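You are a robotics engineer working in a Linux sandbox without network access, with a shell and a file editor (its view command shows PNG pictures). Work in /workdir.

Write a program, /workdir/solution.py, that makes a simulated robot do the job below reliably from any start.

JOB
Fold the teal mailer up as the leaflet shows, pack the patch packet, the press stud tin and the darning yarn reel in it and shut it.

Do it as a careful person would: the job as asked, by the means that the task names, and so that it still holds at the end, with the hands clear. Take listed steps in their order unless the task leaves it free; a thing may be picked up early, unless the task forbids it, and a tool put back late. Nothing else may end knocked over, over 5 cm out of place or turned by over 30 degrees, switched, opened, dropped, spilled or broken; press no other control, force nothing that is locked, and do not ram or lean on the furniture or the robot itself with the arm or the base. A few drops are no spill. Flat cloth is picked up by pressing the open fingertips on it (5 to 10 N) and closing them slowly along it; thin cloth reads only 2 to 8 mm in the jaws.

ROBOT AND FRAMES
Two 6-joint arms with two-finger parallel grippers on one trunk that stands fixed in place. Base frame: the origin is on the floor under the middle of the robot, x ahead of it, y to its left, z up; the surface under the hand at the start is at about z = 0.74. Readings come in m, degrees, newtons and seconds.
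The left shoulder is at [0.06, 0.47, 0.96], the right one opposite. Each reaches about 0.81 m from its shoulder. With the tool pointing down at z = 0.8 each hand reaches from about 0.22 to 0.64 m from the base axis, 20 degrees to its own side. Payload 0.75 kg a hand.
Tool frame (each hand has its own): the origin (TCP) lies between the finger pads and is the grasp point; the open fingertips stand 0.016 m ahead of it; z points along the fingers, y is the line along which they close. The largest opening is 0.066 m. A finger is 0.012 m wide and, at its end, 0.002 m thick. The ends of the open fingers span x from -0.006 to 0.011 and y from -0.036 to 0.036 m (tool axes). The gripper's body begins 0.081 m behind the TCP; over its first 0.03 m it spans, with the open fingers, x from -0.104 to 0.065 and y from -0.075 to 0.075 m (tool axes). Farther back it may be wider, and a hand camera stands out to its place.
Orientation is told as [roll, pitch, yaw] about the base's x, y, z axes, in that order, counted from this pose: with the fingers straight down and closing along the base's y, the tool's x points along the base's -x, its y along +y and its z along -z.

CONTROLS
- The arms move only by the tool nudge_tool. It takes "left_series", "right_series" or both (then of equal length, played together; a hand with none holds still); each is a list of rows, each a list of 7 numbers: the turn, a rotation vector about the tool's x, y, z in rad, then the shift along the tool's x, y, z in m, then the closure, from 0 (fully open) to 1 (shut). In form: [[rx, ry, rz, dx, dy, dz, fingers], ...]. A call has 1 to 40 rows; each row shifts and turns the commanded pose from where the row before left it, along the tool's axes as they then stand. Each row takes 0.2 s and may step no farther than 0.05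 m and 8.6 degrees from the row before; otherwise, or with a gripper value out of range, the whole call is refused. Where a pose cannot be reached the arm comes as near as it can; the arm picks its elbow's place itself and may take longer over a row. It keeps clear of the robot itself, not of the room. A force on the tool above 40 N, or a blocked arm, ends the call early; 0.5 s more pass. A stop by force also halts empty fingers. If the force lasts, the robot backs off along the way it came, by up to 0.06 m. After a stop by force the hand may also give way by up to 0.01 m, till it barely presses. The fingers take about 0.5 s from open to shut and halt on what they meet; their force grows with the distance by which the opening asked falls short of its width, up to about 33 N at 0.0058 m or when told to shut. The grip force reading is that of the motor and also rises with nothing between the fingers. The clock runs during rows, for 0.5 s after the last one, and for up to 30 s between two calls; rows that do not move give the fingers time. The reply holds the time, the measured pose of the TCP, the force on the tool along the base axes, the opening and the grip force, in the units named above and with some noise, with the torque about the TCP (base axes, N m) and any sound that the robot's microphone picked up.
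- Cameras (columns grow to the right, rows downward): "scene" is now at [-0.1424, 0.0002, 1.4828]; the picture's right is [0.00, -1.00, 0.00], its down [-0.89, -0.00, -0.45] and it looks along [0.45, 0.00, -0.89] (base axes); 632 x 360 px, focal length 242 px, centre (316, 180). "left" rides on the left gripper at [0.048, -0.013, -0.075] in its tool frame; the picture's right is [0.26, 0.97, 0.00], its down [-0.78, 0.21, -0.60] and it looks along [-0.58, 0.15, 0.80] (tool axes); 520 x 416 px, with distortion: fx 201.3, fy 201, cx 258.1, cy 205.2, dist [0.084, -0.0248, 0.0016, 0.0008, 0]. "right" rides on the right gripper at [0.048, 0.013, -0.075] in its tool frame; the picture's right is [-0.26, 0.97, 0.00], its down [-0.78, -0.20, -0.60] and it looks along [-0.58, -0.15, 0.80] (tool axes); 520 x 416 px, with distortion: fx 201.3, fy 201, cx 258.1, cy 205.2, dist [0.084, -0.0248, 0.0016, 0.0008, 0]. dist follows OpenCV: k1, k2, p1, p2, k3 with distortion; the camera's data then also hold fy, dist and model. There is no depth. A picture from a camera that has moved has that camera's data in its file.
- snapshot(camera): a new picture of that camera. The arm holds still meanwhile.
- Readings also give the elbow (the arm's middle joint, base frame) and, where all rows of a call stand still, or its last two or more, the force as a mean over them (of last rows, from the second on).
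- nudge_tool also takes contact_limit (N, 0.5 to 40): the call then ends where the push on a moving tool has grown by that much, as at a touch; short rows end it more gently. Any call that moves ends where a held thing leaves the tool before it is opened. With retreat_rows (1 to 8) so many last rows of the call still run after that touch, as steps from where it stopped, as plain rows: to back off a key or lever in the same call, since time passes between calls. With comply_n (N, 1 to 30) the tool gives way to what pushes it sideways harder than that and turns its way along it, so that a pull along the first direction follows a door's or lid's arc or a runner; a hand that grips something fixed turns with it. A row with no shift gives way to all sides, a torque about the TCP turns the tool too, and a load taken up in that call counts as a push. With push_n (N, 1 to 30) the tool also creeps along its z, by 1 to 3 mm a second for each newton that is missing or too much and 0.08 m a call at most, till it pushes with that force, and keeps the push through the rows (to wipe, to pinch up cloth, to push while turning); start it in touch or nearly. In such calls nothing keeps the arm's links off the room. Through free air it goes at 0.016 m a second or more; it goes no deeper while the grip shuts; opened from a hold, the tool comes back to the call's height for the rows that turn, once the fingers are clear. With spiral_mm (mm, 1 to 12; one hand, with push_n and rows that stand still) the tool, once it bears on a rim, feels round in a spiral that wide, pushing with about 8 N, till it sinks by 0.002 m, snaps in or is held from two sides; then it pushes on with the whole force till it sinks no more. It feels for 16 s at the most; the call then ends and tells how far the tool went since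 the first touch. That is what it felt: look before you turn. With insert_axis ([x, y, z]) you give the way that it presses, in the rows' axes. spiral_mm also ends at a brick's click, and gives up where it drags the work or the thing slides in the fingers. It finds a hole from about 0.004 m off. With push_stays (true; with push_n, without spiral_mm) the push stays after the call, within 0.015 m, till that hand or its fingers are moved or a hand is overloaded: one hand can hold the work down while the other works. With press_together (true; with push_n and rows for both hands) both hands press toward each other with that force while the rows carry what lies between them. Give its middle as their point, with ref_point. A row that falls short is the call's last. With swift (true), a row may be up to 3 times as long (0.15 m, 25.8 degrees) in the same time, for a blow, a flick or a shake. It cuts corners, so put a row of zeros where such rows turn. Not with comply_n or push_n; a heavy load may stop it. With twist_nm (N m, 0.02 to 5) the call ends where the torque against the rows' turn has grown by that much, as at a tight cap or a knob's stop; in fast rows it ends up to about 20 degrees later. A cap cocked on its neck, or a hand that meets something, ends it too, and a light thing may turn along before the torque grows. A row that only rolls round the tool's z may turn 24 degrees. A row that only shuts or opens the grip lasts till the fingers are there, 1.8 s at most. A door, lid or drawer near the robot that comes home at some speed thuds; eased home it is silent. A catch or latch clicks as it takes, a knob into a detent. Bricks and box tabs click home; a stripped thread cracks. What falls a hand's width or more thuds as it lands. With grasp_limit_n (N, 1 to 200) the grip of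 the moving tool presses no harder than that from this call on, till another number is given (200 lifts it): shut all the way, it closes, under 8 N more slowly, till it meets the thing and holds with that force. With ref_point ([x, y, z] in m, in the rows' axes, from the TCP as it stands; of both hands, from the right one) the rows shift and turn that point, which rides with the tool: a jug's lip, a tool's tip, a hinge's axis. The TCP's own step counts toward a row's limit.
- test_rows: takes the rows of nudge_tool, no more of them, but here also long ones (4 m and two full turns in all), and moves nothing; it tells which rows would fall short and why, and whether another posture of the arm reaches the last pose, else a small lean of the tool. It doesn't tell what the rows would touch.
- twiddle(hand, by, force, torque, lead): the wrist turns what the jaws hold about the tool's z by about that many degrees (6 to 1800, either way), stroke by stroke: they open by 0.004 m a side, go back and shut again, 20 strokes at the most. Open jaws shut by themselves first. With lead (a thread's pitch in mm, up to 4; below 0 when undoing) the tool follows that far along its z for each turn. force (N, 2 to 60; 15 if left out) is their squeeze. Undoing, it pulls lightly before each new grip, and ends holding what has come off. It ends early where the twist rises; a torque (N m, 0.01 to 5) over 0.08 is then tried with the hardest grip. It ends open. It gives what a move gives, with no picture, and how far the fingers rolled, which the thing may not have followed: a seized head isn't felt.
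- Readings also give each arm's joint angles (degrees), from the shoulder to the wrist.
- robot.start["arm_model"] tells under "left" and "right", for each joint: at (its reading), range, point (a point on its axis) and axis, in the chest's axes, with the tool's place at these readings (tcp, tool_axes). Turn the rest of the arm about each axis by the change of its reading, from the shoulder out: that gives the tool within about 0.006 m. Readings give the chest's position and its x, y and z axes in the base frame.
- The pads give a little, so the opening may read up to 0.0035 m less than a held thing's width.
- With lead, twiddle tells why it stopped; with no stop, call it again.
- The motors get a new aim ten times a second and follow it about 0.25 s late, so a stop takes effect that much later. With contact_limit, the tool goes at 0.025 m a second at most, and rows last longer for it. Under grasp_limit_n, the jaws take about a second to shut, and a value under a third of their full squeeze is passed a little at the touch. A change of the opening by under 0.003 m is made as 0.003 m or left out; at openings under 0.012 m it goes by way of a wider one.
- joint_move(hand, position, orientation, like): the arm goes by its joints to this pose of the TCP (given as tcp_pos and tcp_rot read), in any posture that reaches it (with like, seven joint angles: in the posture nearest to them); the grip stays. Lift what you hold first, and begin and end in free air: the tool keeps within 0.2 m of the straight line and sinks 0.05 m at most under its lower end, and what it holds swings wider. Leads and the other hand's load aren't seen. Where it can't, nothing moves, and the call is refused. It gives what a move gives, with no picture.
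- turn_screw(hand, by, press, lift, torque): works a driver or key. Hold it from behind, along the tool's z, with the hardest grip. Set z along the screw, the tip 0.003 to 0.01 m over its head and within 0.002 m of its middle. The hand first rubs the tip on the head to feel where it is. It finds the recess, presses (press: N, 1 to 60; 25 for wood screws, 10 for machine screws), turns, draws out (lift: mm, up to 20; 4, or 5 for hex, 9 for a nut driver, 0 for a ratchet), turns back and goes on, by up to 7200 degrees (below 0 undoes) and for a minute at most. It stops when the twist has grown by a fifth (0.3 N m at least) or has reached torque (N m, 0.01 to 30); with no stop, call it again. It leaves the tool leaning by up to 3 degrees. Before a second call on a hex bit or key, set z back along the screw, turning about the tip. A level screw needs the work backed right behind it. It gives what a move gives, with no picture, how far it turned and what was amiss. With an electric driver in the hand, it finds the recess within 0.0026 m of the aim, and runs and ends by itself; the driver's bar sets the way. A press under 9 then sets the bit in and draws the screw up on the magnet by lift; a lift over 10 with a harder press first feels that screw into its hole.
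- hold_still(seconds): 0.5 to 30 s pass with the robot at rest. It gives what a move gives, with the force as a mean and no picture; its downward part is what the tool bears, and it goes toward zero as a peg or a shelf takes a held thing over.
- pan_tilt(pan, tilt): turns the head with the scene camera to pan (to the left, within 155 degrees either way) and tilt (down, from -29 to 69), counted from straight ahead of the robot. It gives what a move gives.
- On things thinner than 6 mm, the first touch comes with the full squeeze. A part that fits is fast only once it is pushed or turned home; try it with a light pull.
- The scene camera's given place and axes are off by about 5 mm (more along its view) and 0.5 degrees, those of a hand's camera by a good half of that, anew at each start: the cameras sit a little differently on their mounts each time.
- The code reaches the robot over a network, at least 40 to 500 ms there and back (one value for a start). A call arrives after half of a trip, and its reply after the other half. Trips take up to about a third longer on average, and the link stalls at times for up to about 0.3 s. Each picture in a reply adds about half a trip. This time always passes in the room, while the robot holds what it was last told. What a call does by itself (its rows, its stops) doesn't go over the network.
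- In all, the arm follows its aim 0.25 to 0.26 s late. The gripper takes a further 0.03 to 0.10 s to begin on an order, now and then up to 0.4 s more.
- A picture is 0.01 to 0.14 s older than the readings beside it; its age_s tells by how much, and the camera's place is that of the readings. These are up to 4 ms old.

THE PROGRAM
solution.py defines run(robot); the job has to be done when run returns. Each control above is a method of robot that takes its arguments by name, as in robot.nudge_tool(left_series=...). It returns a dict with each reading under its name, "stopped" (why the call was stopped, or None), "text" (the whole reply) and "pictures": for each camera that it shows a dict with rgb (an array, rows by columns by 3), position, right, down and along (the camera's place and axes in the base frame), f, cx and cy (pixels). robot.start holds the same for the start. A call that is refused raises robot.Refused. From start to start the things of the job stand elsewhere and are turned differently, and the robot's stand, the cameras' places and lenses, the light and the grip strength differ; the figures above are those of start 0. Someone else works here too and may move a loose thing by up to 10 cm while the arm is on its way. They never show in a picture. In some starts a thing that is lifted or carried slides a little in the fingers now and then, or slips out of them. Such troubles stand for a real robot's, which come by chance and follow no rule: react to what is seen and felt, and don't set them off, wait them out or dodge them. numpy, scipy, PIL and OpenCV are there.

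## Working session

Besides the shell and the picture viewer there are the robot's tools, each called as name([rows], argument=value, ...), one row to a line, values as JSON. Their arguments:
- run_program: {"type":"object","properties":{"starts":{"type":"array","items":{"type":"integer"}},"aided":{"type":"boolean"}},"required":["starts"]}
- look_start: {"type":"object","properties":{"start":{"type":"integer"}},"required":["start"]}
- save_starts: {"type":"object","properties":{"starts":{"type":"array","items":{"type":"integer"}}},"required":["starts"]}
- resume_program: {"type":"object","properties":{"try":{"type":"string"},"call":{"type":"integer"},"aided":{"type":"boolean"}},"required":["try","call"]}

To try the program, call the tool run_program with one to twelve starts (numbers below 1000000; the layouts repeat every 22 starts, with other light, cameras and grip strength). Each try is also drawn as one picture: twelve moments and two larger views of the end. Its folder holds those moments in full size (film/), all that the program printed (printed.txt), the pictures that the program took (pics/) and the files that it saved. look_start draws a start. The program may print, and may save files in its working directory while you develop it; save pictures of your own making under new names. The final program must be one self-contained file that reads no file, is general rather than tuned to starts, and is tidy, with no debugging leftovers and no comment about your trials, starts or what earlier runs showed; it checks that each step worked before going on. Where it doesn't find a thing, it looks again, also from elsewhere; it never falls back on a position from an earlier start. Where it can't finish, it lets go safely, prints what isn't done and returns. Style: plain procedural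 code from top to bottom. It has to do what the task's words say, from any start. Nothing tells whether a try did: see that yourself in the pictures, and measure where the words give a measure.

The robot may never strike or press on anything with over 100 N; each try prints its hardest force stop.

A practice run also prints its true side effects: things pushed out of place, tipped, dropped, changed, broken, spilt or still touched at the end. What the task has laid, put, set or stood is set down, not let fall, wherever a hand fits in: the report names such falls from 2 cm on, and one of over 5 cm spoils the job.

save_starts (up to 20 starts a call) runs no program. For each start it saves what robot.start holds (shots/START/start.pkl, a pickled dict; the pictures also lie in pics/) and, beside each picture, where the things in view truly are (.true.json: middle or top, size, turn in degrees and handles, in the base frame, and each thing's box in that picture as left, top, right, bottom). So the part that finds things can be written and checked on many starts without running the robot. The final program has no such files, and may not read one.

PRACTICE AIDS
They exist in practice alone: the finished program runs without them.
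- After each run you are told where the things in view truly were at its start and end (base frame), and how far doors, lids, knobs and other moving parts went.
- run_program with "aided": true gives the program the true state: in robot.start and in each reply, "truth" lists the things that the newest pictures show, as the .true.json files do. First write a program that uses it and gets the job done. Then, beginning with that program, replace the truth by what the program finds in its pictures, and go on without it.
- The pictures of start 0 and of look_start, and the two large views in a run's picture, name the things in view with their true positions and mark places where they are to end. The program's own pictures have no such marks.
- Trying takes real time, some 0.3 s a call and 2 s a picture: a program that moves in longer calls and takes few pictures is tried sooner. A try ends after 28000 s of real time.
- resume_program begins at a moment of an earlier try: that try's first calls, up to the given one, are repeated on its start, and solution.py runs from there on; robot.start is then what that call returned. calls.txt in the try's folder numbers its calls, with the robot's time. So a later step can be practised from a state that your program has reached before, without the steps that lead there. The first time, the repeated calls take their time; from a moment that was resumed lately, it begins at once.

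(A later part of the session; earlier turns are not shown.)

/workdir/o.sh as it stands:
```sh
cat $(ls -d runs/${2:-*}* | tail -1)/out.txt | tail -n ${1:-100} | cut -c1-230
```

```bash
cd /workdir && cat d2/a_base.py d2/b_move.py
```

```text
import cv2
import numpy as np
from scipy.optimize import least_squares
from scipy.spatial.transform import Rotation

# All lengths are in mm and all angles in degrees, in the table frame: X to the robot's right,
# Y ahead, Z up from the table top. A hand or a side is -1 (left) or +1 (right).
LEFT, RIGHT = -1, 1
HAND = {LEFT: "left", RIGHT: "right"}
TO_TABLE = np.array([[0.0, -1, 0], [1, 0, 0], [0, 0, 1]])
TABLE_Z = 740.0
EYE = np.eye(3)
UP = EYE[2]
S = {}


# ---------------------------------------------------------------- small geometry

def vec(*v):
    return np.array(v, float)


def unit(v):
    return np.asarray(v, float) / np.linalg.norm(v)


def cos(a):
    return np.cos(np.radians(a))


def sin(a):
    return np.sin(np.radians(a))


def wrap(a, period=360):
    return (a + period / 2) % period - period / 2


def turn(v):
    return cv2.Rodrigues(np.radians(np.asarray(v, float)))[0]


def turn_of(R):
    return np.degrees(Rotation.from_matrix(R).as_rotvec())


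def rx(a):
    return turn((a, 0, 0))


def ry(a):
    return turn((0, a, 0))


def rz(a):
    return turn((0, 0, a))


def tool(wrist, camera):
    """Tool axes from the direction tip -> wrist and the side that the camera is on."""
    z = -unit(wrist)
    x = unit(vec(*camera) - z * (z @ camera))
    return np.column_stack([x, np.cross(z, x), z])


def to_table(p):
    return TO_TABLE @ (1000 * np.asarray(p, float)) - TABLE_Z * UP


# ---------------------------------------------------------------- the arms

TIP = 16.0
WRIST = 216.0
UPPER_ARM = vec(59.5, 0, 300)
FOREARM = 300.0
JOINT_LOW = vec(-172, -101, 5, -170, -101, -170)
JOINT_HIGH = vec(172, 67, 175, 170, 122, 170)
JOINT_STIFFNESS = vec(100, 265, 227, 25, 70, 10)


def shoulder(s):
    return vec(470 * s, 60, 220)


def chain(s, q):
    """Fingertip pose, and the point and axis of each joint."""
    R1 = rz(90 + s * q[0]) @ ry(q[1])
    R2 = R1 @ ry(q[2])
    R3 = R2 @ rz(s * q[3])
    R = R3 @ ry(q[4]) @ rz(s * q[5])
    base = shoulder(s)
    elbow = base + R1 @ UPPER_ARM
    wrist = elbow + FOREARM * R2[:, 2]
    points = np.array([base, base, elbow, wrist, wrist, wrist])
    axes = np.array([s * UP, R1[:, 1], R1[:, 1], s * R2[:, 2], R3[:, 1], s * R[:, 2]])
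    return wrist + WRIST * R[:, 2], R, points, axes


def fk(s, q):
    return chain(s, q)[:2]


def postures(s, p, R):
    """Both wrist postures that put the fingertips at a pose."""
    w = p - WRIST * R[:, 2] - shoulder(s)
    upper = np.linalg.norm(UPPER_ARM)
    kink = np.degrees(np.arctan2(UPPER_ARM[0], UPPER_ARM[2]))
    e = np.arccos(np.clip((w @ w - upper ** 2 - FOREARM ** 2) / (2 * upper * FOREARM), -1, 1))
    lean = np.arctan2(np.hypot(w[0], w[1]), w[2]) - np.arctan2(FOREARM * np.sin(e), upper + FOREARM * np.cos(e))
    heading = np.degrees(np.arctan2(-w[0], w[1]))
    q1, q2 = np.degrees(lean) - kink, np.degrees(e) + kink
    M = (rz(90 + heading) @ ry(q1 + q2)).T @ R
    a, b, c = np.degrees([np.arctan2(M[1, 2], M[0, 2]), np.arccos(np.clip(M[2, 2], -1, 1)), np.arctan2(M[2, 1], -M[2, 0])])
    return [vec(s * heading, q1, q2, s * a, b, s * c), vec(s * heading, q1, q2, wrap(s * a + 180), -b, wrap(s * c + 180))]


def ik(s, p, R, near):
    """The joints for a pose that follow on from those given."""
    return min((near + wrap(q - near) for q in postures(s, p, R)), key=lambda q: abs(q - near).sum())


def joint_torques(s, q, force):
    p, _, points, axes = chain(s, q)
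    return np.cross(axes, p - points) @ force / 1000


# ---------------------------------------------------------------- the mailer

CARD = 2.8
MID = CARD / 2


def make_panels():
    """Name -> parent, a point on the crease, its axis and the outline, all on the flat blank."""
    panels = {
        "base": (None, None, None, [(-93.3, -54), (93.3, -54), (93.3, 54), (-93.3, 54)]),
        "front": ("base", (0, -54), (-1, 0), [(-90, -111.5), (-10.5, -111.5), (-7, -104), (0, -101), (7, -104),
                                              (10.5, -111.5), (90, -111.5), (90, -54), (-90, -54)]),
        "back": ("base", (0, 54), (1, 0), [(-90, 54), (90, 54), (90, 111.8), (-90, 111.8)]),
        "lid": ("back", (0, 111.8), (1, 0), [(-82.5, 111.8), (82.5, 111.8), (82.5, 216.4), (-82.5, 216.4)]),
        "tuck": ("lid", (0, 216.4), (1, 0), [(-76.5, 216.4), (76.5, 216.4), (76.5, 250), (72.5, 260), (66, 265.5), (57, 268),
                                             (-57, 268), (-66, 265.5), (-72.5, 260), (-76.5, 250)]),
    }
    paired = [
        ("front ear", "front", [(90, -109.7), (113, -108.7), (137.3, -95), (137.3, -57.3), (90, -57.3)]),
        ("back ear", "back", [(90, 57.3), (137.3, 57.3), (137.3, 95), (113, 108.7), (90, 109.7)]),
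        ("wing", "lid", [(82.5, 116), (99, 124), (107, 131), (116, 142), (128.5, 161), (128.5, 193), (82.5, 208)]),
        ("outer", "base", [(93.3, -55.5), (151.4, -55.5), (151.4, 55.5), (93.3, 55.5)]),
        ("top", "outer", [(151.4, -52), (158.1, -52), (158.1, 52), (151.4, 52)]),
        ("inner", "top", [(158.1, -51.5), (213.5, -48.3), (213.5, 48.3), (158.1, 51.5)]),
    ]
    for name, parent, outline in paired:
        for s in (LEFT, RIGHT):
            mirrored = [(s * x, y) for x, y in outline][::s]
            panels[side(s, name)] = (parent if parent in panels else side(s, parent), (s * outline[0][0], 0), (0, -s), mirrored)
    return panels


def side(s, name):
    return HAND[s] + " " + name


PANELS = make_panels()
CREASES = list(PANELS)[1:]


def frames(box):
    """For each panel, the motion that takes it from the flat blank to where it is."""
    out = {"base": (box["p"], box["R"])}
    for name in CREASES:
        parent, point, axis, _ = PANELS[name]
        point, R = vec(*point, MID), turn(box[name] * vec(*axis, 0))
        p0, R0 = out[parent]
        out[name] = (p0 + R0 @ (point - R @ point), R0 @ R)
    return out


def flat_box(x, y, yaw=0):
    return dict({name: 0.0 for name in CREASES}, p=vec(x, y, 0), R=rz(yaw))


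def tipped(box, point, rotation, shift=(0, 0, 0)):
    """The box turned about one of its points by a rotation vector in its own axes, then shifted."""
    R = box["R"] @ turn(rotation)
    return dict(box, R=R, p=box["p"] + (box["R"] - R) @ vec(*point) + shift)


# ---------------------------------------------------------------- moving

def joints_read(s):
    return np.delete(np.array(S["reply"][HAND[s] + "_joint angles"], float), 2)


def pose_read(s):
    roll, pitch, yaw = S["reply"][HAND[s] + "_tcp_rot"]
    R = TO_TABLE @ rz(yaw) @ ry(pitch) @ rx(roll) @ np.diag([-1.0, 1, -1])
    return to_table(S["reply"][HAND[s] + "_tcp_pos"]) + TIP * R[:, 2], R


def motor_joints(s):
    return ik(s, *pose_read(s), joints_read(s))


def gap(s):
    return 1000 * S["reply"][HAND[s] + "_finger_gap"]


def tip_pose(s):
    q = motor_joints(s)
    return fk(s, q + joint_error(s, q))


def take_over(s):
    """Go on from where the hand is."""
    S["command"][s] = pose_read(s)
    q = motor_joints(s)
    S["joints"][s] = q + joint_error(s, q)
    S["aim"][s] = dict(S["aim"].get(s, dict(gap=min(gap(s), 66.0))), p=tip_pose(s)[0], R=tip_pose(s)[1], push=np.zeros(3))
    S["heading"][s] = np.full(6, 0.5)


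def begin(robot):
    S.update(robot=robot, reply=robot.start, command={}, joints={}, aim={}, heading={}, hold={}, heard="")
    for s in HAND:
        take_over(s)


def row_to(s, aim):
    """The row that takes the true fingertips to an aim, allowing for the joints' error, friction and give."""
    q = ik(s, aim["p"], aim["R"], S["joints"][s])
    S["heading"][s] = rising = np.clip(S["heading"][s] + (q - S["joints"][s]) / 0.15, 0, 1)
    S["joints"][s], S["aim"][s] = q, aim
    lag = rising * S["lag"][s][0] + (1 - rising) * S["lag"][s][1]
    give = np.degrees(joint_torques(s, q, aim["push"]) / JOINT_STIFFNESS)
    p, R = fk(s, q - joint_error(s, q) - lag + give)
    p0, R0 = S["command"][s]
    tcp = p0 - TIP * R0[:, 2]
    shift, spin = R0.T @ (p - TIP * R[:, 2] - tcp), turn_of(R0.T @ R)
    shift *= min(1, 49.5 / (np.linalg.norm(shift) + 1e-9))
    spin *= min(1, 8.5 / (np.linalg.norm(spin) + 1e-9))
    R = R0 @ turn(spin)
    S["command"][s] = (tcp + R0 @ shift + TIP * R[:, 2], R)
    return [float(v) for v in (*np.radians(spin), *(shift / 1000), np.clip(1 - aim["gap"] / 66, 0, 1))]


def play(tracks, **options):
    """Runs a list of aims for each hand, one aim a row. Tells whether all rows ran."""
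    count = max(len(track) for track in tracks.values())
    for first in range(0, count, 40):
        series = {HAND[s] + "_series": [row_to(s, track[min(i, len(track) - 1)]) for i in range(first, min(first + 40, count))]
                  for s, track in tracks.items()}
        S["reply"] = S["robot"].nudge_tool(**series, **options)
        S["heard"] += S["reply"]["text"]
        dev_after()
        if S["reply"]["stopped"] or "out of reach" in S["reply"]["text"]:
            for s in tracks:
                take_over(s)
            return False
    return True


def between(s, a, b, q, count):
    """Aims from a to b: a straight line for the tips; where b names a wrist posture, the turn goes by the joints."""
    spin = turn_of(a["R"].T @ b["R"])
    goal = ik(s, b["p"], b["R"], q)
    wide = "wrist" in b
    if wide:
        goal = postures(s, b["p"], b["R"])[b["wrist"] < 0]
    steps = np.arange(1, count + 1) / count
    turns = [fk(s, q + (goal - q) * u)[1] if wide else a["R"] @ turn(spin * u) for u in steps]
    return [dict({k: a[k] + (b[k] - a[k]) * u for k in ("p", "gap", "push")}, R=R) for u, R in zip(steps, turns)], goal


def move(ways, step=25, **options):
    """Takes each hand through its list of goals; the hands reach goals of the same number together."""
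    tracks = {s: [] for s in ways}
    last = {s: (S["aim"][s], S["joints"][s]) for s in ways}
    for i in range(max(len(way) for way in ways.values())):
        goals = {s: dict(last[s][0], **(way[i] if i < len(way) else {})) for s, way in ways.items()}
        count = 1
        for s, goal in goals.items():
            aim, q = last[s]
            probe = [aim] + between(s, aim, goal, q, 6)[0]
            swing = 6 * max(np.linalg.norm(turn_of(a["R"].T @ b["R"])) for a, b in zip(probe, probe[1:]))
            count = max(count, goal.pop("rows", 1), int(np.ceil(max(np.linalg.norm(goal["p"] - aim["p"]) / step, swing / 7.5))))
        for s, goal in goals.items():
            aims, q = between(s, last[s][0], goal, last[s][1], count)
            tracks[s] += aims
            last[s] = (aims[-1], q)
    dev_check(tracks, None)
    return play(tracks, **options)


def on(panel, point, R=None, box=None, **more):
    """A goal given on the flat blank, riding with a panel."""
    p0, R0 = frames(box or S["box"])[panel]
    return dict(more, p=p0 + R0 @ vec(*point), **({} if R is None else {"R": R0 @ R}))


def backed(goal, distance, **more):
    return dict(goal, p=goal["p"] - distance * goal["R"][:, 2], **more)


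def follow(*boxes, step=18, swing=6, push=None, **options):
    """Takes the mailer through the given shapes and places; the hands that hold it ride with their panels."""
    tracks, shapes = {s: [] for s in S["hold"]}, []
    for b in boxes:
        a = S["box"]
        spin = turn_of(a["R"].T @ b["R"])
        blend = lambda u: dict({k: a[k] + (b[k] - a[k]) * u for k in ["p"] + CREASES}, R=a["R"] @ turn(spin * u))
        count = 1
        for hold in S["hold"].values():
            probe = [on(*hold, box=blend(u)) for u in np.linspace(0, 1, 5)]
            for g, h in zip(probe, probe[1:]):
                count = max(count, 4 * np.linalg.norm(h["p"] - g["p"]) / step, 4 * np.linalg.norm(turn_of(g["R"].T @ h["R"])) / swing)
        count = int(np.ceil(count))
        for i in range(1, count + 1):
            shapes.append(blend(i / count))
            for s, hold in S["hold"].items():
                tracks[s].append(dict(S["aim"][s], **on(*hold, box=shapes[-1]), push=vec(*(push or {}).get(s, (0, 0, 0)))))
        S["box"] = b
    dev_check(tracks, shapes)
    return play(tracks, **options)


def shaped(**angles):
    return dict(S["box"], **angles)
```

```bash
cd /workdir && cat d2/c_dev.py d2/d_steps.py d2/r9.py d2/r6.py d2/r7.py d2/r5.py
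```

```text
import pickle, sys
np.set_printoptions(precision=1, suppress=True, linewidth=200)
DRY = "dry" in globals()
if not DRY:
    def print(*a): open("out.txt", "a").write(" ".join(str(x) for x in a) + "\n")
    def dev_check(tracks, shapes): pass
LOG = []; HIST = {}
KEEP = ("command", "joints", "aim", "heading", "hold", "box", "cal", "lag", "items", "edge", "head", "work")
def dev_after():
    if DRY: return
    for l in S["reply"]["text"].split("\n"):
        if l and not l.startswith(("t:", "left_", "right_", "chest", "head pan", "left joints", "right joints", "stops so far")): print("   >>", l)
def mark(name):
    if DRY: print("==", name, round(S["reply"]["t"])); return
    HIST[name] = pickle.dumps({k: S[k] for k in KEEP if k in S}); pickle.dump(HIST, open("state.pkl", "wb")); pickle.dump(LOG, open("log.pkl", "wb"))
    print("== MARK", name, "t", S["reply"]["t"])
def resume(robot, run, name):
    import glob
    begin_dev(robot); HIST.update(pickle.load(open(glob.glob("/workdir/runs/" + run + "*")[0] + "/state.pkl", "rb"))); S.update(pickle.loads(HIST[name]))
TRUE = {"front wall": ("front", (0, -82.75)), "back wall": ("back", (0, 82.9)), "lid": ("lid", (0, 164.1)), "tuck flap": ("tuck", (0, 242))}
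for _s in HAND:
    for _a, _b, _c in (("front ear", "front ear", (113.6, -81.6)), ("back ear", "back ear", (113.6, 81.6)), ("outer wall", "outer", (122.4, 0)), ("wall top", "top", (154.8, 0)), ("inner wall", "inner", (186.5, 0)), ("lid wing", "wing", (103.4, 165))):
        TRUE[side(_s, _a)] = (side(_s, _b), (_s * _c[0], _c[1]))
def true_box(truth, box):
    T = {t["name"].replace("teal mailer ", ""): t for t in truth}; box = dict(box); pts = []
    for k, (name, c) in TRUE.items():
        if k in T: box[name] = T[k]["now"]; pts.append((name, vec(*c, MID), to_table(T[k]["centre"])))
    if "teal mailer" in T: pts.append(("base", vec(0, 0, MID), to_table(T["teal mailer"]["centre"])))
    if len(pts) < 3: return box
    free = [k for k in ("back", "front") if k not in T and k + " wall" not in T and any(n in (("lid", "tuck", "left wing", "right wing") if k == "back" else ("left front ear", "right front ear")) for n, _, _ in pts)]
    B = np.array([p for _, _, p in pts])
    def res(x):
        F = frames(dict(box, p=x[:3], R=turn(x[3:6]), **dict(zip(free, x[6:])))); A = np.array([F[n][0] + F[n][1] @ c for n, c, _ in pts])
        return np.r_[(A - B).ravel(), (x[3:6] - turn_of(box["R"])) * 0.02, (x[6:] - [box[k] for k in free]) * 0.02]
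    x = least_squares(res, np.r_[box["p"], turn_of(box["R"]), [box[k] for k in free]], loss="soft_l1", f_scale=0.5).x
    return dict(box, p=x[:3], R=turn(x[3:6]), seen=[n for n, _, _ in pts] + free, **dict(zip(free, x[6:])))
def short(n): return n.replace("left ", "L").replace("right ", "R").replace("front ear", "fe").replace("back ear", "be")
def peek(tag="", cams=("scene",), adopt=False):
    if DRY: return S["box"]
    box = S.get("truebox", S.get("box") or flat_box(0, 350)); seen = set()
    for c in cams:
        r = S["robot"].snapshot(camera=c); box = true_box(r["truth"], box); seen |= set(box.pop("seen", []))
        LOG.append(dict(tag=tag, cam=c, pic=r["pictures"][c], truth=r["truth"], reply={k: v for k, v in S["reply"].items() if k not in ("pictures", "arm_model")}, state={k: S[k] for k in KEEP if k in S and k in ("box",)}, hold=dict(S["hold"]), true=box))
        for t in r["truth"]:
            if t["name"] in ("patch packet", "press stud tin", "darning yarn reel"): S.setdefault("trueitems", {})[t["name"]] = (to_table(t["centre"]), t["yaw"], t["tilt"])
    S["truebox"] = box
    print(tag, "#%d" % (len(LOG) - 1), "t", round(S["reply"]["t"]), "p", box["p"], "r", turn_of(box["R"]), " ".join("%s=%.0f%s" % (short(k), box[k], "" if k in seen else "?") for k in CREASES if abs(box[k]) > 1.5))
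    for s, hold in S["hold"].items():
        p0, R0 = frames(box)[hold[0]]; p, R = tip_pose(s)
        print("     hold", HAND[s], hold[0], "dp", R0.T @ (p - p0) - hold[1], "dr", turn_of(R0.T @ R @ hold[2].T), "gap %.1f" % gap(s), "err", p - S["aim"][s]["p"], "F", (TO_TABLE @ S["reply"][HAND[s] + "_ft_force"]).round())
    if adopt: S["box"] = dict(box)
    return box
def joint_error(s, q):
    p, R, points, axes = chain(s, q); d = S["cal"][s].copy(); w = points[3] - shoulder(s)
    d[1] += 4 * (np.hypot(w[0], w[1]) / 1000 - 0.45); d[2] -= 0.9 * (sin(q[1] + q[2]) - 0.85); d[4] -= 1.5 * np.hypot(R[0, 2], R[1, 2]) * cos(q[3])
    return d
def begin_dev(robot):
    S["cal"] = {LEFT: vec(-1.1, 0, -0.2, 3.5, 0, 1.1), RIGHT: vec(-0.7, 0.5, -0.6, 1.7, 0.9, 1.0)}
    S["lag"] = {s: np.array([[-0.15, -0.7, -0.2, 0.0, -0.25, -0.25], [0.2, 1.55, 0.6, 0.4, 0.3, 0.3]]) for s in HAND}
    begin(robot)
def start_from(robot, run, name):
    resume(robot, run, name)
    if DRY: robot.nudge_tool(left_series=[0]); S["reply"] = robot.r


# ---------------------------------------------------------------- steps

NO_PUSH = np.zeros(3)
FLAT = tool((0, 0, 1), (0, 1, 0))


def parked(s):
    return dict(p=vec(300 * s, 330, 240), R=tool((0.15 * s, 0, 1), (0.6 * s, -0.8, 0)), push=NO_PUSH, wrist=1)


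def drag(x, y, yaw):
    def spots(box, z, **more):
        return {s: on("base", (70 * s, 0, z), tool((0.3 * s, -0.05, 1), (0.6 * s, -0.8, 0)), box=box, **more) for s in HAND}
    old, new = S["box"], flat_box(x, y, yaw)
    stages = [spots(old, 50, gap=0), spots(old, 10), spots(old, 1, rows=2), spots(old, 1, rows=2, push=-6 * UP)]
    move({s: [g[s] for g in stages] for s in HAND})
    move({s: [g, {}] for s, g in spots(new, 1).items()}, step=10)
    S["box"] = new
    move({s: [spots(new, 3, rows=2, push=NO_PUSH)[s], spots(new, 50)[s]] for s in HAND})


def lid_grip(s):
    return "lid", vec(64 * s, 154, MID), tool((s * cos(20), sin(20), 0), (0, -1, 0))


def pinch(s, grip, via=(), distance=70, opening=66):
    goal = on(*grip)
    move({s: [*via, backed(goal, distance, gap=opening), goal]})
    move({s: [dict(gap=0, rows=4), dict(rows=2)]})
    S["hold"][s] = grip


def let_go(s, distance=70, opening=45, then=()):
    S["hold"].pop(s)
    move({s: [dict(gap=opening, rows=3, push=NO_PUSH), {}, backed(S["aim"][s], distance, gap=opening, push=NO_PUSH), *then]})


def seesaw():
    flat = S["box"]
    R = tool((0.3, 0.42, 1), (0, 1, 0))
    press = lambda z, **more: on("base", (35, -103, z), R, box=flat, **more)
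    raised = tipped(flat, (0, 222 - flat["p"][1], 0), (28, 0, 0))
    ready = backed(on(*lid_grip(LEFT), box=raised), 90, gap=66, wrist=1)
    move({RIGHT: [on("base", (110, 20, 100)), on("base", (60, -40, 100), R, wrist=1), press(25), press(4, rows=3), press(-12, rows=5)],
          LEFT: [on("base", (-150, 60, 150)), ready]})
    S["box"] = raised
    peek("seesaw", adopt=True)
    pinch(LEFT, lid_grip(LEFT))
    peek("pinched")
    move({RIGHT: [press(10, rows=3), on("base", (45, -95, 50), box=flat), on("base", (130, -60, 190), box=flat), parked(RIGHT)]})


def note_hold(s):
    panel = S["hold"][s][0]
    p0, R0 = frames(S["box"])[panel]
    p, R = tip_pose(s)
    S["hold"][s] = (panel, R0.T @ (p - p0), R0.T @ R)


def square_up():
    """The hand on the front wall stands it upright and sets the mailer down level."""
    note_hold(*S["hold"])
    level = dict(S["box"], p=vec(0, 378, 1), R=EYE, front=91)
    follow(dict(level, p=vec(0, 378, 5)), level)
    peek("squared", adopt=True)


def holder_grip(s, lean=37, x=25):
    return "front", vec(x * s, -76, MID), tool((s * sin(lean), -cos(lean), 0), (s, 0, 0))


def swap(s):
    """The free hand s takes the front wall and the other lets it go."""
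    grip = holder_grip(s)
    pinch(s, grip, via=[dict(backed(on(*grip), 110), wrist=1)], distance=60, opening=36)
    let_go(-s, 70, opening=30, then=[dict(p=on("base", (-200 * s, -60, 170))["p"])])
    peek("swapped", ("scene", HAND[s]), adopt=True)
    square_up()


def walls():
    home = flat_box(0, 378)
    pitched = lambda y, z, a, x=0, **k: dict(home, p=vec(x, y, z), R=rx(-a), **k)
    follow(tipped(home, (0, -110, 0), (22, 0, 0), (-10, -70, 34)), pitched(325, 145, 0, -30), pitched(345, 200, 25, -30))
    peek("shown", ("scene", "left"), adopt=True)
    note_hold(LEFT)
    grip = holder_grip(RIGHT, 21, 64)
    pinch(RIGHT, grip, via=[dict(backed(on(*grip), 70), p=vec(170, 250, 320), wrist=1)])
    peek("both", ("scene", "right"), adopt=True)
    for s in HAND:
        note_hold(s)
    mark("both")
    follow(pitched(360, 160, 32, -20, front=6, back=50), pitched(378, 110, 43, front=10, back=120), pitched(378, 110, 43, front=10, back=154))
    peek("back", ("scene",))
    S["reply"] = S["robot"].hold_still(seconds=5)
    peek("back", ("scene", "right"))
    follow(pitched(378, 80, 25, front=40, back=90), pitched(378, 25, 5, front=80, back=88), dict(home, p=vec(0, 378, 5), front=89, back=88))
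    peek("89", adopt=True)
    for s in HAND:
        note_hold(s)
    follow(dict(home, front=89, back=88), push={RIGHT: (0, 0, -3)})
    peek("down")
    let_go(LEFT, 80, opening=60)
    peek("free", ("scene", "left"), adopt=True)
    mark("walls")


def finger(point, R, opening, other, **more):
    """A goal that puts one fingertip at a point of the mailer, with the second finger toward the side given."""
    half = R[:, 1] * np.sign(R[:, 1] @ other) * opening / 2
    return on("base", vec(*point) + half, R, gap=opening, **more)


def ear(s, wall):
    """Pushes an ear round its crease with one finger and squeezes it toward its wall."""
    f = 1 if wall == "back" else -1
    name = side(s, wall + " ear")
    R = tool((s * sin(61), -0.06 * f, cos(61)), (0, -0.04, -1))
    at = lambda x, y, opening, **more: finger((s * x, f * y, 33), R, opening, (0, f, 0), **more)
    ready = at(122, 84, 0)
    move({s: [dict(ready, p=ready["p"] + vec(70 * s, 0, 45), wrist=1), ready, at(124, 56, 0), at(120, 38, 0), at(108, 26, 10), at(92, 20, 30),
              at(75, 22, 40), at(62, 30, 32), at(58, 42, 15, rows=2)]})
    S["reply"] = S["robot"].hold_still(seconds=3.5)
    peek("pushed " + name, ("scene", HAND[s]))
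    S["box"][name] = 96
    loose = at(66, 28, 34)
    move({s: [loose, dict(p=loose["p"] + vec(22 * s, 0, 36))]})
    peek("off", ("scene", HAND[s]))
    move({s: [dict(p=loose["p"] + vec(110 * s, 0, 55))]})
    peek("free", ("scene", HAND[s]), adopt=True)


def side_wall(s):
    """Lifts a side panel, curls it over the ears and squeezes its tabs into their slots."""
    level = dict(S["box"])
    rolled = dict(tipped(level, (-93.3 * s, 0, 0), (0, -14 * s, 0)), **{side(-s, "outer"): 14})
    def lean(a):
        forward = np.interp(a, (0, 10, 30), (28, 14, 0))
        return ry(s * a) @ rx(forward) @ tool((0, 0, 1), (0, -1, 0))
    at = lambda x, z, a, opening, **more: dict(finger((s * x, np.interp(z, (30, 80), (2, -12)), z), lean(a), opening, (s, 0, 0), **more))
    ready, under = at(250, 50, 55, 0, wrist=1), at(185, 38, 55, 0)
    arc = [at(165, 62, 48, 0), at(135, 80, 30, 0), at(102, 84, 10, 20), at(78, 73, 0, 36), at(68, 62, 0, 40), at(63, 45, 0, 42), at(62, 18, 0, 40)]
    move({s: [dict(ready, p=ready["p"] + vec(0, 0, 60))]})
    follow(rolled)
    move({s: [ready, under]})
    follow(level)
    move({s: arc}, step=12)
    peek("in", ("scene", HAND[s]))
    move({s: [at(68, 22, 0, 32, rows=2), at(76, 27, 0, 21, rows=3), at(82, 32, 0, 13, rows=3), at(86.5, 35, 0, 7, rows=3), dict(rows=2)]})
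    print("gap", gap(s))
    S["box"].update({side(s, n): 90 for n in ("outer", "top", "inner")})
    move({s: [at(84, 28, 0, 12, rows=3), at(76, 28, 0, 28, rows=2), at(76, 80, 0, 28)]})
    peek("rolled", ("scene", HAND[s]), adopt=True)
    press = lambda z, **more: on("base", (68 * s, 0, z), lean(52), gap=0, **more)
    move({s: [at(85, 85, 20, 0), press(70), press(57, rows=2), press(57, push=-16 * UP, rows=4), dict(rows=2)]})
    peek("pressed", ("scene", HAND[s]))
    move({s: [press(60, push=NO_PUSH, rows=2), on("base", (110 * s, 0, 110))]})
    peek("free", ("scene",), adopt=True)


ITEMS = {"patch packet": (LEFT, (-41, 6), 44, 18), "press stud tin": (RIGHT, (38, 19), 48, 20), "darning yarn reel": (RIGHT, (5, -19), 34, 30)}


def pack(name):
    s, (x, y), width, height = ITEMS[name]
    R = rx(19 + 0.42 * y) @ tool((0, 0, 1), (0, 1, 0))
    p, yaw, _ = S["trueitems"][name] if not DRY else dict(p=(vec(-274, 523, 0), 18, 0), t=(vec(311, 378, 0), 0, 0), y=(vec(221, 505, 0), 0, 0))[dict(pa="p", pr="t", da="y")[name[:2]]]
    yaw = wrap(yaw, 180) if name == "patch packet" else 0
    z = height / 2 - 2
    take = lambda up, **more: dict(more, p=vec(p[0], p[1], z + up), R=rz(yaw) @ R)
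    put = lambda up, dy=0, **more: on("base", (x, y + dy, CARD + z + up), R, **more)
    move({s: [take(110, gap=66, wrist=1), take(35), take(0, rows=3)]})
    move({s: [dict(gap=0, rows=5), dict(rows=2)]}, grasp_limit_n=10)
    print(name, "gap", gap(s))
    peek("grasp", (HAND[s],))
    move({s: [take(95), dict(p=vec(270 * s, p[1], 110)), dict(p=vec(250 * s, 360, 110), R=R, wrist=1), put(85, -20), put(25, -3), put(0, rows=4), dict(rows=2)]})
    peek("put", ("scene", HAND[s]))
    move({s: [dict(gap=width + 6, rows=4), put(30, -3), put(85, -20), dict(p=vec(240 * s, 360, 120))]})
    move({s: [dict(p=vec(280 * s, 370, 150))]}, grasp_limit_n=200)
    b = peek("packed", ("scene",), adopt=True)
    if not DRY:
        p, yaw, tilt = S["trueitems"][name]
        print(name, b["R"].T @ (p - b["p"]), yaw, tilt)


def flap_finger(point, R, opening, **more):
    """Like finger, on the lid: the first fingertip at a point, the second one behind it."""
    return on("lid", vec(*point) - UP * opening / 2, R, gap=opening, **more)


def wing(s):
    R = tool((s * cos(8), sin(8), 0), (0, -1, 0))
    at = lambda x, h, opening, **more: flap_finger((s * x, 172, MID + h), R, opening, **more)
    ready = at(116, -14, 0)
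    move({s: [backed(ready, 40, wrist=1), ready, at(116, 0, 0), at(112, 16, 0), at(100, 28, 10), at(84, 33, 34), at(67, 31, 42), at(55, 22, 32), at(52, 10, 13, rows=2)]})
    peek("wing", ("scene", HAND[s]))
    S["hold"][s] = ("lid", vec(52 * s, 172, 4), R)
    return [at(58, 26, 34), at(80, 34, 44), at(112, 30, 40), at(170, 30, 40)]


def tuck():
    R = tool((-0.55, 1, 0), (-1, 0, 0))
    at = lambda y, h, opening, **more: flap_finger((-10, y, MID + h), R, opening, **more)
    ready = at(254, -14, 0)
    move({LEFT: [backed(ready, 35, wrist=1), ready, at(254, 0, 0), at(248, 18, 0), at(235, 30, 10), at(218, 35, 36), at(200, 33, 44), at(187, 24, 34), at(184, 10, 13, rows=2), at(184, 4, 0, rows=2)]})
    S["reply"] = S["robot"].hold_still(seconds=4)
    print("gap", gap(LEFT))
    peek("tuck", ("scene", "left"))
    move({LEFT: [at(190, 26, 34), at(212, 36, 46), at(245, 30, 40), at(275, 30, 40)]})
    peek("free", ("scene", "left"), adopt=True)
def run(robot):
    start_from(robot, "028", "tray")
    peek("start", adopt=True)
    for name in ITEMS:
        pack(name)
    mark("packed")
    pinch(RIGHT, lid_grip(RIGHT), via=[backed(on(*lid_grip(RIGHT)), 90, gap=50, wrist=1)], opening=50)
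    tuck()
    mark("tuck")
    if DRY: S["box"]["tuck"] = 105
    move({LEFT: [on("base", (-150, 30, 230)), on("base", (-200, 60, 160), wrist=1)]})
    out_left = wing(LEFT)
    let_go(RIGHT, 80, opening=30)
    out_right = wing(RIGHT)
    S["reply"] = robot.hold_still(seconds=3.5)
    S["hold"].clear()
    move({LEFT: out_left, RIGHT: out_right})
    peek("wings", ("scene", "left", "right"), adopt=True)
    mark("wings")
def run(robot):
    start_from(robot, "020", "both")
    home = flat_box(0, 378)
    pitched = lambda y, z, a, x=0, **k: dict(home, p=vec(x, y, z), R=rx(-a), **k)
    follow(pitched(360, 160, 32, -20, front=6, back=50), pitched(378, 110, 46, front=10, back=120), pitched(378, 110, 46, front=10, back=154, lid=-8))
    peek("154")
    for b in (164, 174, 182):
        follow(pitched(378, 110, 46, front=14, back=b, lid=150 - b))
        S["reply"] = robot.hold_still(seconds=2)
        peek(str(b), ("scene", "right"))
        mark("b%d" % b)
    S["reply"] = robot.hold_still(seconds=3)
    peek(str(b), ("scene", "left"))
    follow(pitched(378, 80, 25, front=40, back=95), pitched(378, 25, 5, front=80, back=90), dict(home, p=vec(0, 378, 5), front=89, back=90))
    peek("89", adopt=True)
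    for s in HAND:
        note_hold(s)
    follow(dict(home, front=92, back=90))
    peek("down")
    let_go(LEFT, 80, opening=60)
    peek("free", ("scene", "left"), adopt=True)
    mark("walls")
def run(robot):
    start_from(robot, "023", "walls")
    square_up()
    ear(LEFT, "back")
    ear(LEFT, "front")
    mark("lears")
    swap(LEFT)
    mark("swap")
    ear(RIGHT, "back")
    ear(RIGHT, "front")
    square_up()
    mark("ears")
    side_wall(RIGHT)
    mark("right")
def run(robot):
    begin_dev(robot)
    S["box"] = flat_box(22, 371, -2)
    move({s: [parked(s)] for s in HAND})
    robot.pan_tilt(pan=0, tilt=52)
    peek("start", adopt=True)
    drag(0, 295, 0); peek("drag", adopt=True)
    drag(0, 290, 1); peek("drag", adopt=True)
    seesaw()
    mark("lid")
    walls()
    ear(LEFT, "back")
    ear(LEFT, "front")
    mark("lears")
    swap(LEFT)
    mark("swap")
    ear(RIGHT, "back")
    ear(RIGHT, "front")
    mark("ears")
    side_wall(RIGHT)
    mark("right")
```

resume_program(try="028_start6", call=159, aided=true)

```text
start 6: the program ran to its end; ended at 334 s after 50 calls; force stops 0; side effects: none; picture: runs/029_start6/film.png
truly, at the start (base frame, m): teal mailer middle [0.371, -0.022, 0.741], turned -92.0 degrees; patch packet middle [0.523, 0.274, 0.749], turned 18.0 degrees; teal mailer inside top [0.375, -0.022, 0.743], turned -92.0 degrees; press stud tin middle [0.378, -0.311, 0.75], turned -125.0 degrees; darning yarn reel middle [0.505, -0.221, 0.755], turned -123.0 degrees; teal mailer right front ear middle [0.286, -0.133, 0.741], turned to -0.0 degrees (shut 90.0, open 0.0); teal mailer right outer wall middle [0.367, -0.144, 0.741], turned to -0.0 degrees (shut 90.0, open 0.0); teal mailer right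 wall top middle [0.367, -0.176, 0.741], turned to 0.0 degrees (shut 90.0, open 0.0); teal mailer right inner wall middle [0.366, -0.208, 0.741], turned to 0.0 degrees (shut 90.0, open 0.0); teal mailer left outer wall middle [0.375, 0.101, 0.741], turned to -0.0 degrees (shut 90.0, open 0.0); teal mailer left front ear middle [0.293, 0.094, 0.741], turned to -0.0 degrees (shut 90.0, open 0.0); teal mailer left wall top middle [0.376, 0.133, 0.741], turned to 0.0 degrees (shut 90.0, open 0.0); teal mailer right back ear middle [0.449, -0.138, 0.741], turned to 0.0 degrees (shut 90.0, open 0.0); teal mailer front wall middle [0.288, -0.019, 0.741], turned to 0.0 degrees (shut 90.0, open 0.0); teal mailer left inner wall middle [0.377, 0.165, 0.741], turned to 0.0 degrees (shut 90.0, open 0.0); teal mailer left back ear middle [0.456, 0.09, 0.741], turned to 0.0 degrees (shut 90.0, open 0.0)
truly, at the end (base frame, m): teal mailer middle [0.379, -0.017, 0.741], turned -88.0 degrees; patch packet middle [0.388, 0.024, 0.752], turned -4.0 degrees; teal mailer inside top [0.383, -0.017, 0.743], turned -88.0 degrees; press stud tin middle [0.402, -0.061, 0.753], turned -122.0 degrees; darning yarn reel middle [0.36, -0.025, 0.758], turned -125.0 degrees; teal mailer right lid wing middle [0.431, -0.118, 0.852], turned to 1.0 degrees (shut 90.0, open 0.0); teal mailer right wall top middle [0.383, -0.107, 0.8], turned to 83.2 degrees (shut 90.0, open 0.0); teal mailer left lid wing middle [0.406, 0.077, 0.85], turned to 59.1 degrees (shut 90.0, open 0.0); teal mailer right outer wall middle [0.383, -0.11, 0.771], turned to 89.6 degrees (shut 90.0, open 0.0); teal mailer right inner wall middle [0.383, -0.103, 0.772], turned to 96.1 degrees (shut 90.0, open 0.0); teal mailer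 left wall top middle [0.376, 0.073, 0.8], turned to 86.0 degrees (shut 90.0, open 0.0); teal mailer left back ear middle [0.406, 0.074, 0.769], turned to 89.5 degrees (shut 90.0, open 0.0); teal mailer left outer wall middle [0.376, 0.077, 0.771], turned to 89.5 degrees (shut 90.0, open 0.0); teal mailer left inner wall middle [0.376, 0.069, 0.771], turned to 93.3 degrees (shut 90.0, open 0.0); teal mailer left front ear middle [0.345, 0.072, 0.769], turned to 89.5 degrees (shut 90.0, open 0.0); teal mailer lid middle [0.428, -0.015, 0.852], turned to 5.3 degrees (shut 90.0, open 0.0)
truly, parts that move: teal mailer right front ear turns from 90 (shut) to 0 (open) degrees: -0 at the start, -0 to 89.5 on the way, 89.5 at the end; teal mailer right outer wall turns from 90 (shut) to 0 (open) degrees: -0 at the start, -0 to 89.6 on the way, 89.6 at the end; teal mailer right wall top turns from 90 (shut) to 0 (open) degrees: 0 at the start, 0 to 83.2 on the way, 83.2 at the end; teal mailer right inner wall turns from 90 (shut) to 0 (open) degrees: 0 at the start, 0 to 96.1 on the way, 96.1 at the end; teal mailer left outer wall turns from 90 (shut) to 0 (open) degrees: -0 at the start, -0 to 90.2 on the way, 89.5 at the end; teal mailer left front ear turns from 90 (shut) to 0 (open) degrees: -0 at the start, -0 to 94.7 on the way, 89.5 at the end; teal mailer left wall top turns from 90 (shut) to 0 (open) degrees: 0 at the start, 0 to 98.7 on the way, 86 at the end; teal mailer right back ear turns from 90 (shut) to 0 (open) degrees: 0 at the start, 0 to 89.5 on the way, 89.5 at the end
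```

```bash
cd /workdir && sh o.sh 100 029 | grep -v "^ *hold"
```

```text
start #0 t 228 p [ -1.4 380.5   0.1] r [-0.1  0.   1. ] front=88 back=89 lid=5? Lfe=90 Rfe=90 Lbe=90 Rbe=90? Louter=90 Router=90 Ltop=86 Rtop=83 Linner=93 Rinner=96
patch packet gap 42.8
grasp #1 t 237 p [ -1.3 380.7   0.1] r [ 0.2 -0.   1. ] front=88 back=89 lid=5 Lfe=90? Rfe=90 Lbe=90 Rbe=90? Louter=90? Router=90 Ltop=86 Rtop=83 Linner=93 Rinner=96
put #3 t 244 p [ -2.5 380.2   0.3] r [ 0.  -0.1  0.6] front=89 back=89 lid=5 Lfe=90? Rfe=90 Lbe=90 Rbe=90 Louter=90 Router=90 Ltop=86 Rtop=83 Linner=93 Rinner=96
packed #4 t 250 p [ -7.3 378.6  -0. ] r [ 0.  -0.  -0.4] front=89 back=89 lid=5 Lfe=90? Rfe=90? Lbe=90 Rbe=90? Louter=90 Router=90? Ltop=86 Rtop=83 Linner=93 Rinner=96?
patch packet [-35.7   8.2  12.1] 2.0 0
press stud tin gap 46.5
grasp #5 t 259 p [ -7.5 378.6  -0.1] r [ 0.1  0.  -0.4] front=89 back=89 lid=5 Lfe=90? Rfe=90? Lbe=90? Rbe=90 Louter=90 Router=90? Ltop=86 Rtop=83 Linner=93 Rinner=96
put #7 t 266 p [ -5.6 378.1   0. ] r [-0.  0.  0.] front=89 back=89 lid=5 Lfe=90? Rfe=90? Lbe=90 Rbe=90 Louter=90 Router=90 Ltop=86 Rtop=83 Linner=93 Rinner=96
packed #8 t 272 p [ -0.4 376.7  -0.1] r [ 0.  -0.1  1. ] front=89 back=89 lid=5? Lfe=90 Rfe=90? Lbe=90 Rbe=90 Louter=90 Router=90 Ltop=86 Rtop=83 Linner=93 Rinner=96
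press stud tin [33.8 20.7 13.1] -124.0 0
darning yarn reel gap 32.800000000000004
grasp #9 t 278 p [ -0.4 376.7   0. ] r [ 0.1 -0.   1. ] front=89? back=89 lid=5 Lfe=90? Rfe=90? Lbe=90? Rbe=90 Louter=90 Router=90 Ltop=86 Rtop=83 Linner=93 Rinner=96
put #11 t 286 p [ -0.3 376.6  -0. ] r [-0.1 -0.   1. ] front=89 back=89 lid=5 Lfe=90? Rfe=90? Lbe=90 Rbe=90 Louter=90 Router=90 Ltop=86 Rtop=83? Linner=93 Rinner=96
packed #12 t 292 p [ -0.4 376.6  -0.1] r [-0.  0.  1.] front=89? back=89 lid=5 Lfe=90? Rfe=90? Lbe=90 Rbe=90 Louter=90 Router=90? Ltop=86 Rtop=83 Linner=93 Rinner=96
darning yarn reel [  6.2 -15.7  18.1] -122.0 0
== MARK packed t 291.9
gap 0.0
tuck #14 t 310 p [  1.  376.    0.1] r [0.2 0.1 6.3] front=90 back=91 lid=10 tuck=4 Lfe=90? Rfe=90? Lbe=90 Rbe=90 Louter=90? Router=90? Ltop=86 Rtop=83 Linner=93 Rinner=96
free #16 t 313 p [ -3.  376.    0.5] r [-0.1  0.2  2.2] front=90 back=91 lid=4 Lfe=90? Rfe=90 Lbe=90 Rbe=90 Louter=90? Router=90 Ltop=86 Rtop=83 Linner=93 Rinner=96
== MARK tuck t 312.6
wing #18 t 320 p [  6.3 388.1   4.8] r [-3.7  0.5 -0.6] front=89 back=90 lid=7 Lfe=90? Rfe=90 Lbe=90 Rbe=90 Lwing=102 Louter=90 Router=90 Ltop=86 Rtop=83 Linner=93 Rinner=96
wing #20 t 326 p [ 17.6 384.8   0.3] r [-0.2  0.1 -0.1] front=89? back=90 lid=6 Lfe=90? Rfe=90? Lbe=90 Rbe=90 Lwing=101 Rwing=2 Louter=90 Router=90? Ltop=86 Rtop=83 Linner=93 Rinner=96
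wings #23 t 333 p [ 17.  379.4   0.1] r [-0.  -0.   2.2] front=89 back=90 lid=5 Lfe=90 Rfe=90 Lbe=90 Rbe=90 Lwing=59 Louter=90 Router=90 Ltop=86 Rtop=83 Linner=93 Rinner=96
== MARK wings t 333.0
```

View /workdir/runs/029_start6/film.png

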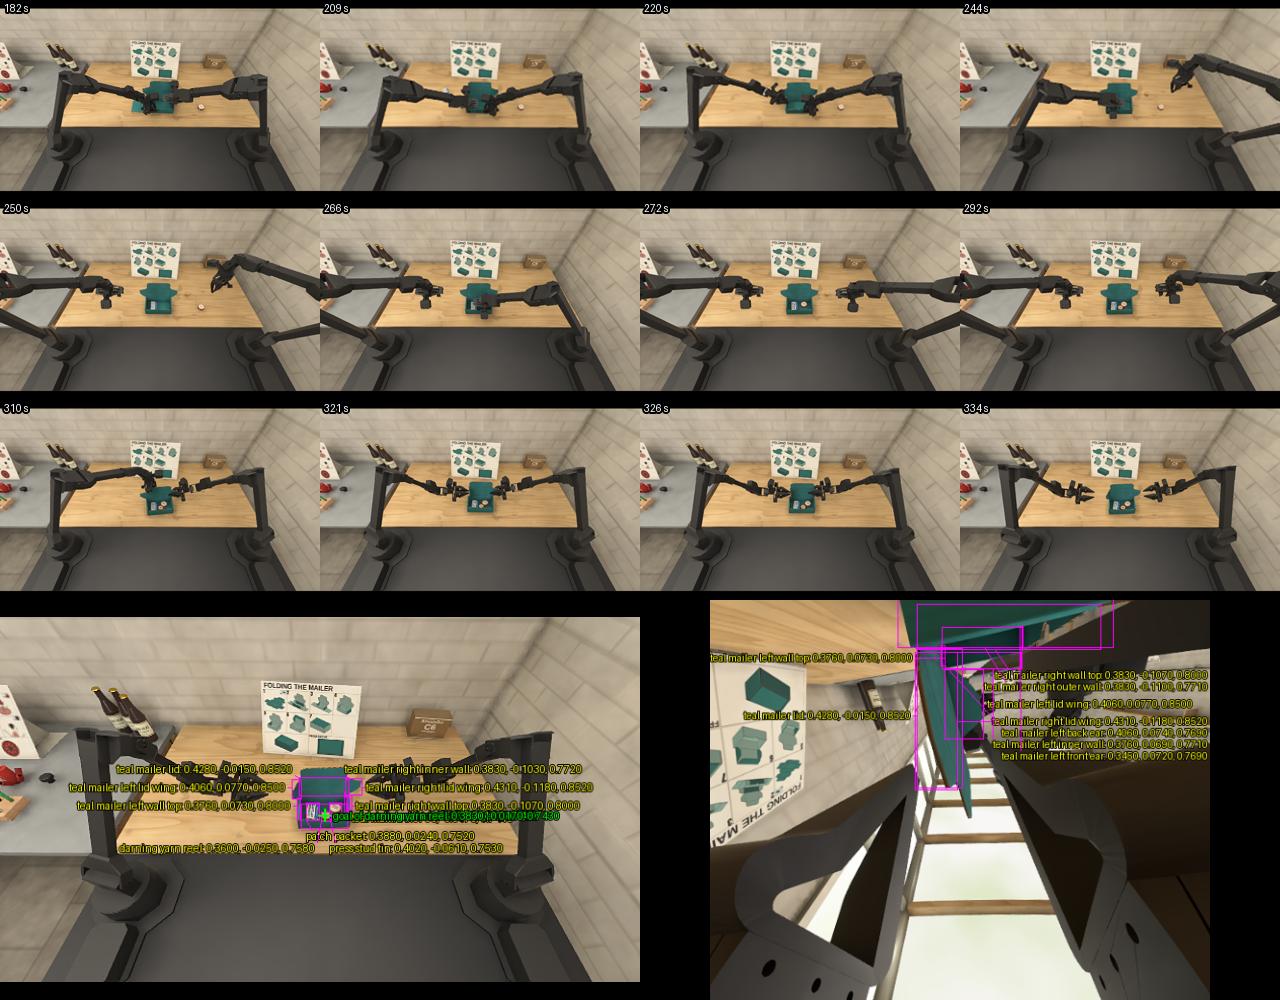

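```bash
cd /workdir && cat lv.py hp.py && sh o.sh 100 029 | tail -22 && python3 lv.py 029 12 13 14 16 17 18 19 20 c=4
```

```text
# python3 lv.py RUN idx... [c=cols] [s=scale] [o] (overlay true model) -> v/a.png
import sys,glob,pickle
exec(open('/workdir/d2/a_base.py').read())
a=sys.argv[1:]; run=sorted(glob.glob('/workdir/runs/'+a[0]+'*'))[-1]; L=pickle.load(open(run+'/log.pkl','rb')); cols=3; sc=1.0; idx=[]; ov=False
for x in a[1:]:
    if x.startswith('c='): cols=int(x[2:])
    elif x.startswith('s='): sc=float(x[2:])
    elif x=='o': ov=True
    else: idx.append(int(x))
ims=[]
for i in idx:
    e=L[i]; P=e['pic']; im=np.ascontiguousarray(P['rgb'][:,:,::-1]); im=(255*(im/255.)**0.8).astype(np.uint8); k=3 if e['cam']=='scene' else 2
    im=cv2.resize(im,None,fx=k,fy=k,interpolation=cv2.INTER_CUBIC)
    if ov:
        F=frames(e['true']); Rc=np.array([P['right'],P['down'],P['along']])@TO_TABLE.T; c=to_table(P['position'])
        for n,v in PANELS.items():
            Q=(np.c_[v[3],np.full(len(v[3]),1.4)]@F[n][1].T+F[n][0]-c)@Rc.T
            if (Q[:,2]>5).all(): cv2.polylines(im,[(((Q[:,:2]/Q[:,2:])*P['f']+[P['cx'],P['cy']])*k).astype(np.int32)],True,(0,0,255))
    if e['cam']=='scene':
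        h,w=im.shape[:2]; hw=int(w*0.17); hh=int(hw*0.8); cy=int(h*0.47); im=im[cy-hh:cy+hh,w//2-hw:w//2+hw]
    else: im=im[::-1,::-1]
    im=cv2.resize(im,(int(520*sc),int(416*sc)),interpolation=cv2.INTER_AREA)
    cv2.putText(im,"%d %s %s"%(i,e['cam'],e['tag']),(4,16),0,0.5,(0,255,255),1); ims.append(im)
cols=min(cols,len(ims))
while len(ims)%cols: ims.append(ims[0]*0)
cv2.imwrite('/workdir/v/a.png',np.vstack([np.hstack(ims[i:i+cols]) for i in range(0,len(ims),cols)]))
import pickle,sys,glob
exec(open('/workdir/d2/a_base.py').read())
L=pickle.load(open(sorted(glob.glob('/workdir/runs/'+sys.argv[1]+'*'))[-1]+'/log.pkl','rb')); h=sys.argv[2]
for e in L[int(sys.argv[3]):]:
    if e['cam']=='scene':
        r=e['reply']; roll,pitch,yaw=r[h+'_tcp_rot']; R=TO_TABLE@rz(yaw)@ry(pitch)@rx(roll)@np.diag([-1.,1,-1]); p=to_table(r[h+'_tcp_pos'])+16*R[:,2]; b=e['true']
        print(e['tag'],(b['R'].T@(p-b['p'])).round(),(TO_TABLE@r[h+'_ft_force']).round(),r[h+'_finger_gap'],r[h+'_grip_force'])
grasp #5 t 259 p [ -7.5 378.6  -0.1] r [ 0.1  0.  -0.4] front=89 back=89 lid=5 Lfe=90? Rfe=90? Lbe=90? Rbe=90 Louter=90 Router=90? Ltop=86 Rtop=83 Linner=93 Rinner=96
put #7 t 266 p [ -5.6 378.1   0. ] r [-0.  0.  0.] front=89 back=89 lid=5 Lfe=90? Rfe=90? Lbe=90 Rbe=90 Louter=90 Router=90 Ltop=86 Rtop=83 Linner=93 Rinner=96
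packed #8 t 272 p [ -0.4 376.7  -0.1] r [ 0.  -0.1  1. ] front=89 back=89 lid=5? Lfe=90 Rfe=90? Lbe=90 Rbe=90 Louter=90 Router=90 Ltop=86 Rtop=83 Linner=93 Rinner=96
press stud tin [33.8 20.7 13.1] -124.0 0
darning yarn reel gap 32.800000000000004
grasp #9 t 278 p [ -0.4 376.7   0. ] r [ 0.1 -0.   1. ] front=89? back=89 lid=5 Lfe=90? Rfe=90? Lbe=90? Rbe=90 Louter=90 Router=90 Ltop=86 Rtop=83 Linner=93 Rinner=96
put #11 t 286 p [ -0.3 376.6  -0. ] r [-0.1 -0.   1. ] front=89 back=89 lid=5 Lfe=90? Rfe=90? Lbe=90 Rbe=90 Louter=90 Router=90 Ltop=86 Rtop=83? Linner=93 Rinner=96
packed #12 t 292 p [ -0.4 376.6  -0.1] r [-0.  0.  1.] front=89? back=89 lid=5 Lfe=90? Rfe=90? Lbe=90 Rbe=90 Louter=90 Router=90? Ltop=86 Rtop=83 Linner=93 Rinner=96
darning yarn reel [  6.2 -15.7  18.1] -122.0 0
== MARK packed t 291.9
gap 0.0
tuck #14 t 310 p [  1.  376.    0.1] r [0.2 0.1 6.3] front=90 back=91 lid=10 tuck=4 Lfe=90? Rfe=90? Lbe=90 Rbe=90 Louter=90? Router=90? Ltop=86 Rtop=83 Linner=93 Rinner=96
     hold right lid dp [-1.2 -1.2  0.5] dr [-7.  -4.1  0.7] gap 3.5 err [-3.9 -3.5 -1.8] F [ 3. -6.  3.]
free #16 t 313 p [ -3.  376.    0.5] r [-0.1  0.2  2.2] front=90 back=91 lid=4 Lfe=90? Rfe=90 Lbe=90 Rbe=90 Louter=90? Router=90 Ltop=86 Rtop=83 Linner=93 Rinner=96
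     hold right lid dp [-1.9 -1.4  2.4] dr [-0.5 -0.2  0. ] gap 2.2 err [-5.  -4.2 -1.4] F [ 2. -4.  4.]
== MARK tuck t 312.6
wing #18 t 320 p [  6.3 388.1   4.8] r [-3.7  0.5 -0.6] front=89 back=90 lid=7 Lfe=90? Rfe=90 Lbe=90 Rbe=90 Lwing=102 Louter=90 Router=90 Ltop=86 Rtop=83 Linner=93 Rinner=96
     hold right lid dp [-0.8 -2.   1. ] dr [-0.3  0.2  0.2] gap 2.0 err [ 8.2 11.2 -1.3] F [15.  1.  6.]
wing #20 t 326 p [ 17.6 384.8   0.3] r [-0.2  0.1 -0.1] front=89? back=90 lid=6 Lfe=90? Rfe=90? Lbe=90 Rbe=90 Lwing=101 Rwing=2 Louter=90 Router=90? Ltop=86 Rtop=83 Linner=93 Rinner=96
     hold left lid dp [-27.1  -1.1   4.6] dr [-1.4  3.1 -0.5] gap 13.5 err [-5.2  7.  -2.1] F [-13.  -5.   5.]
wings #23 t 333 p [ 17.  379.4   0.1] r [-0.  -0.   2.2] front=89 back=90 lid=5 Lfe=90 Rfe=90 Lbe=90 Rbe=90 Lwing=59 Louter=90 Router=90 Ltop=86 Rtop=83 Linner=93 Rinner=96
== MARK wings t 333.0
```

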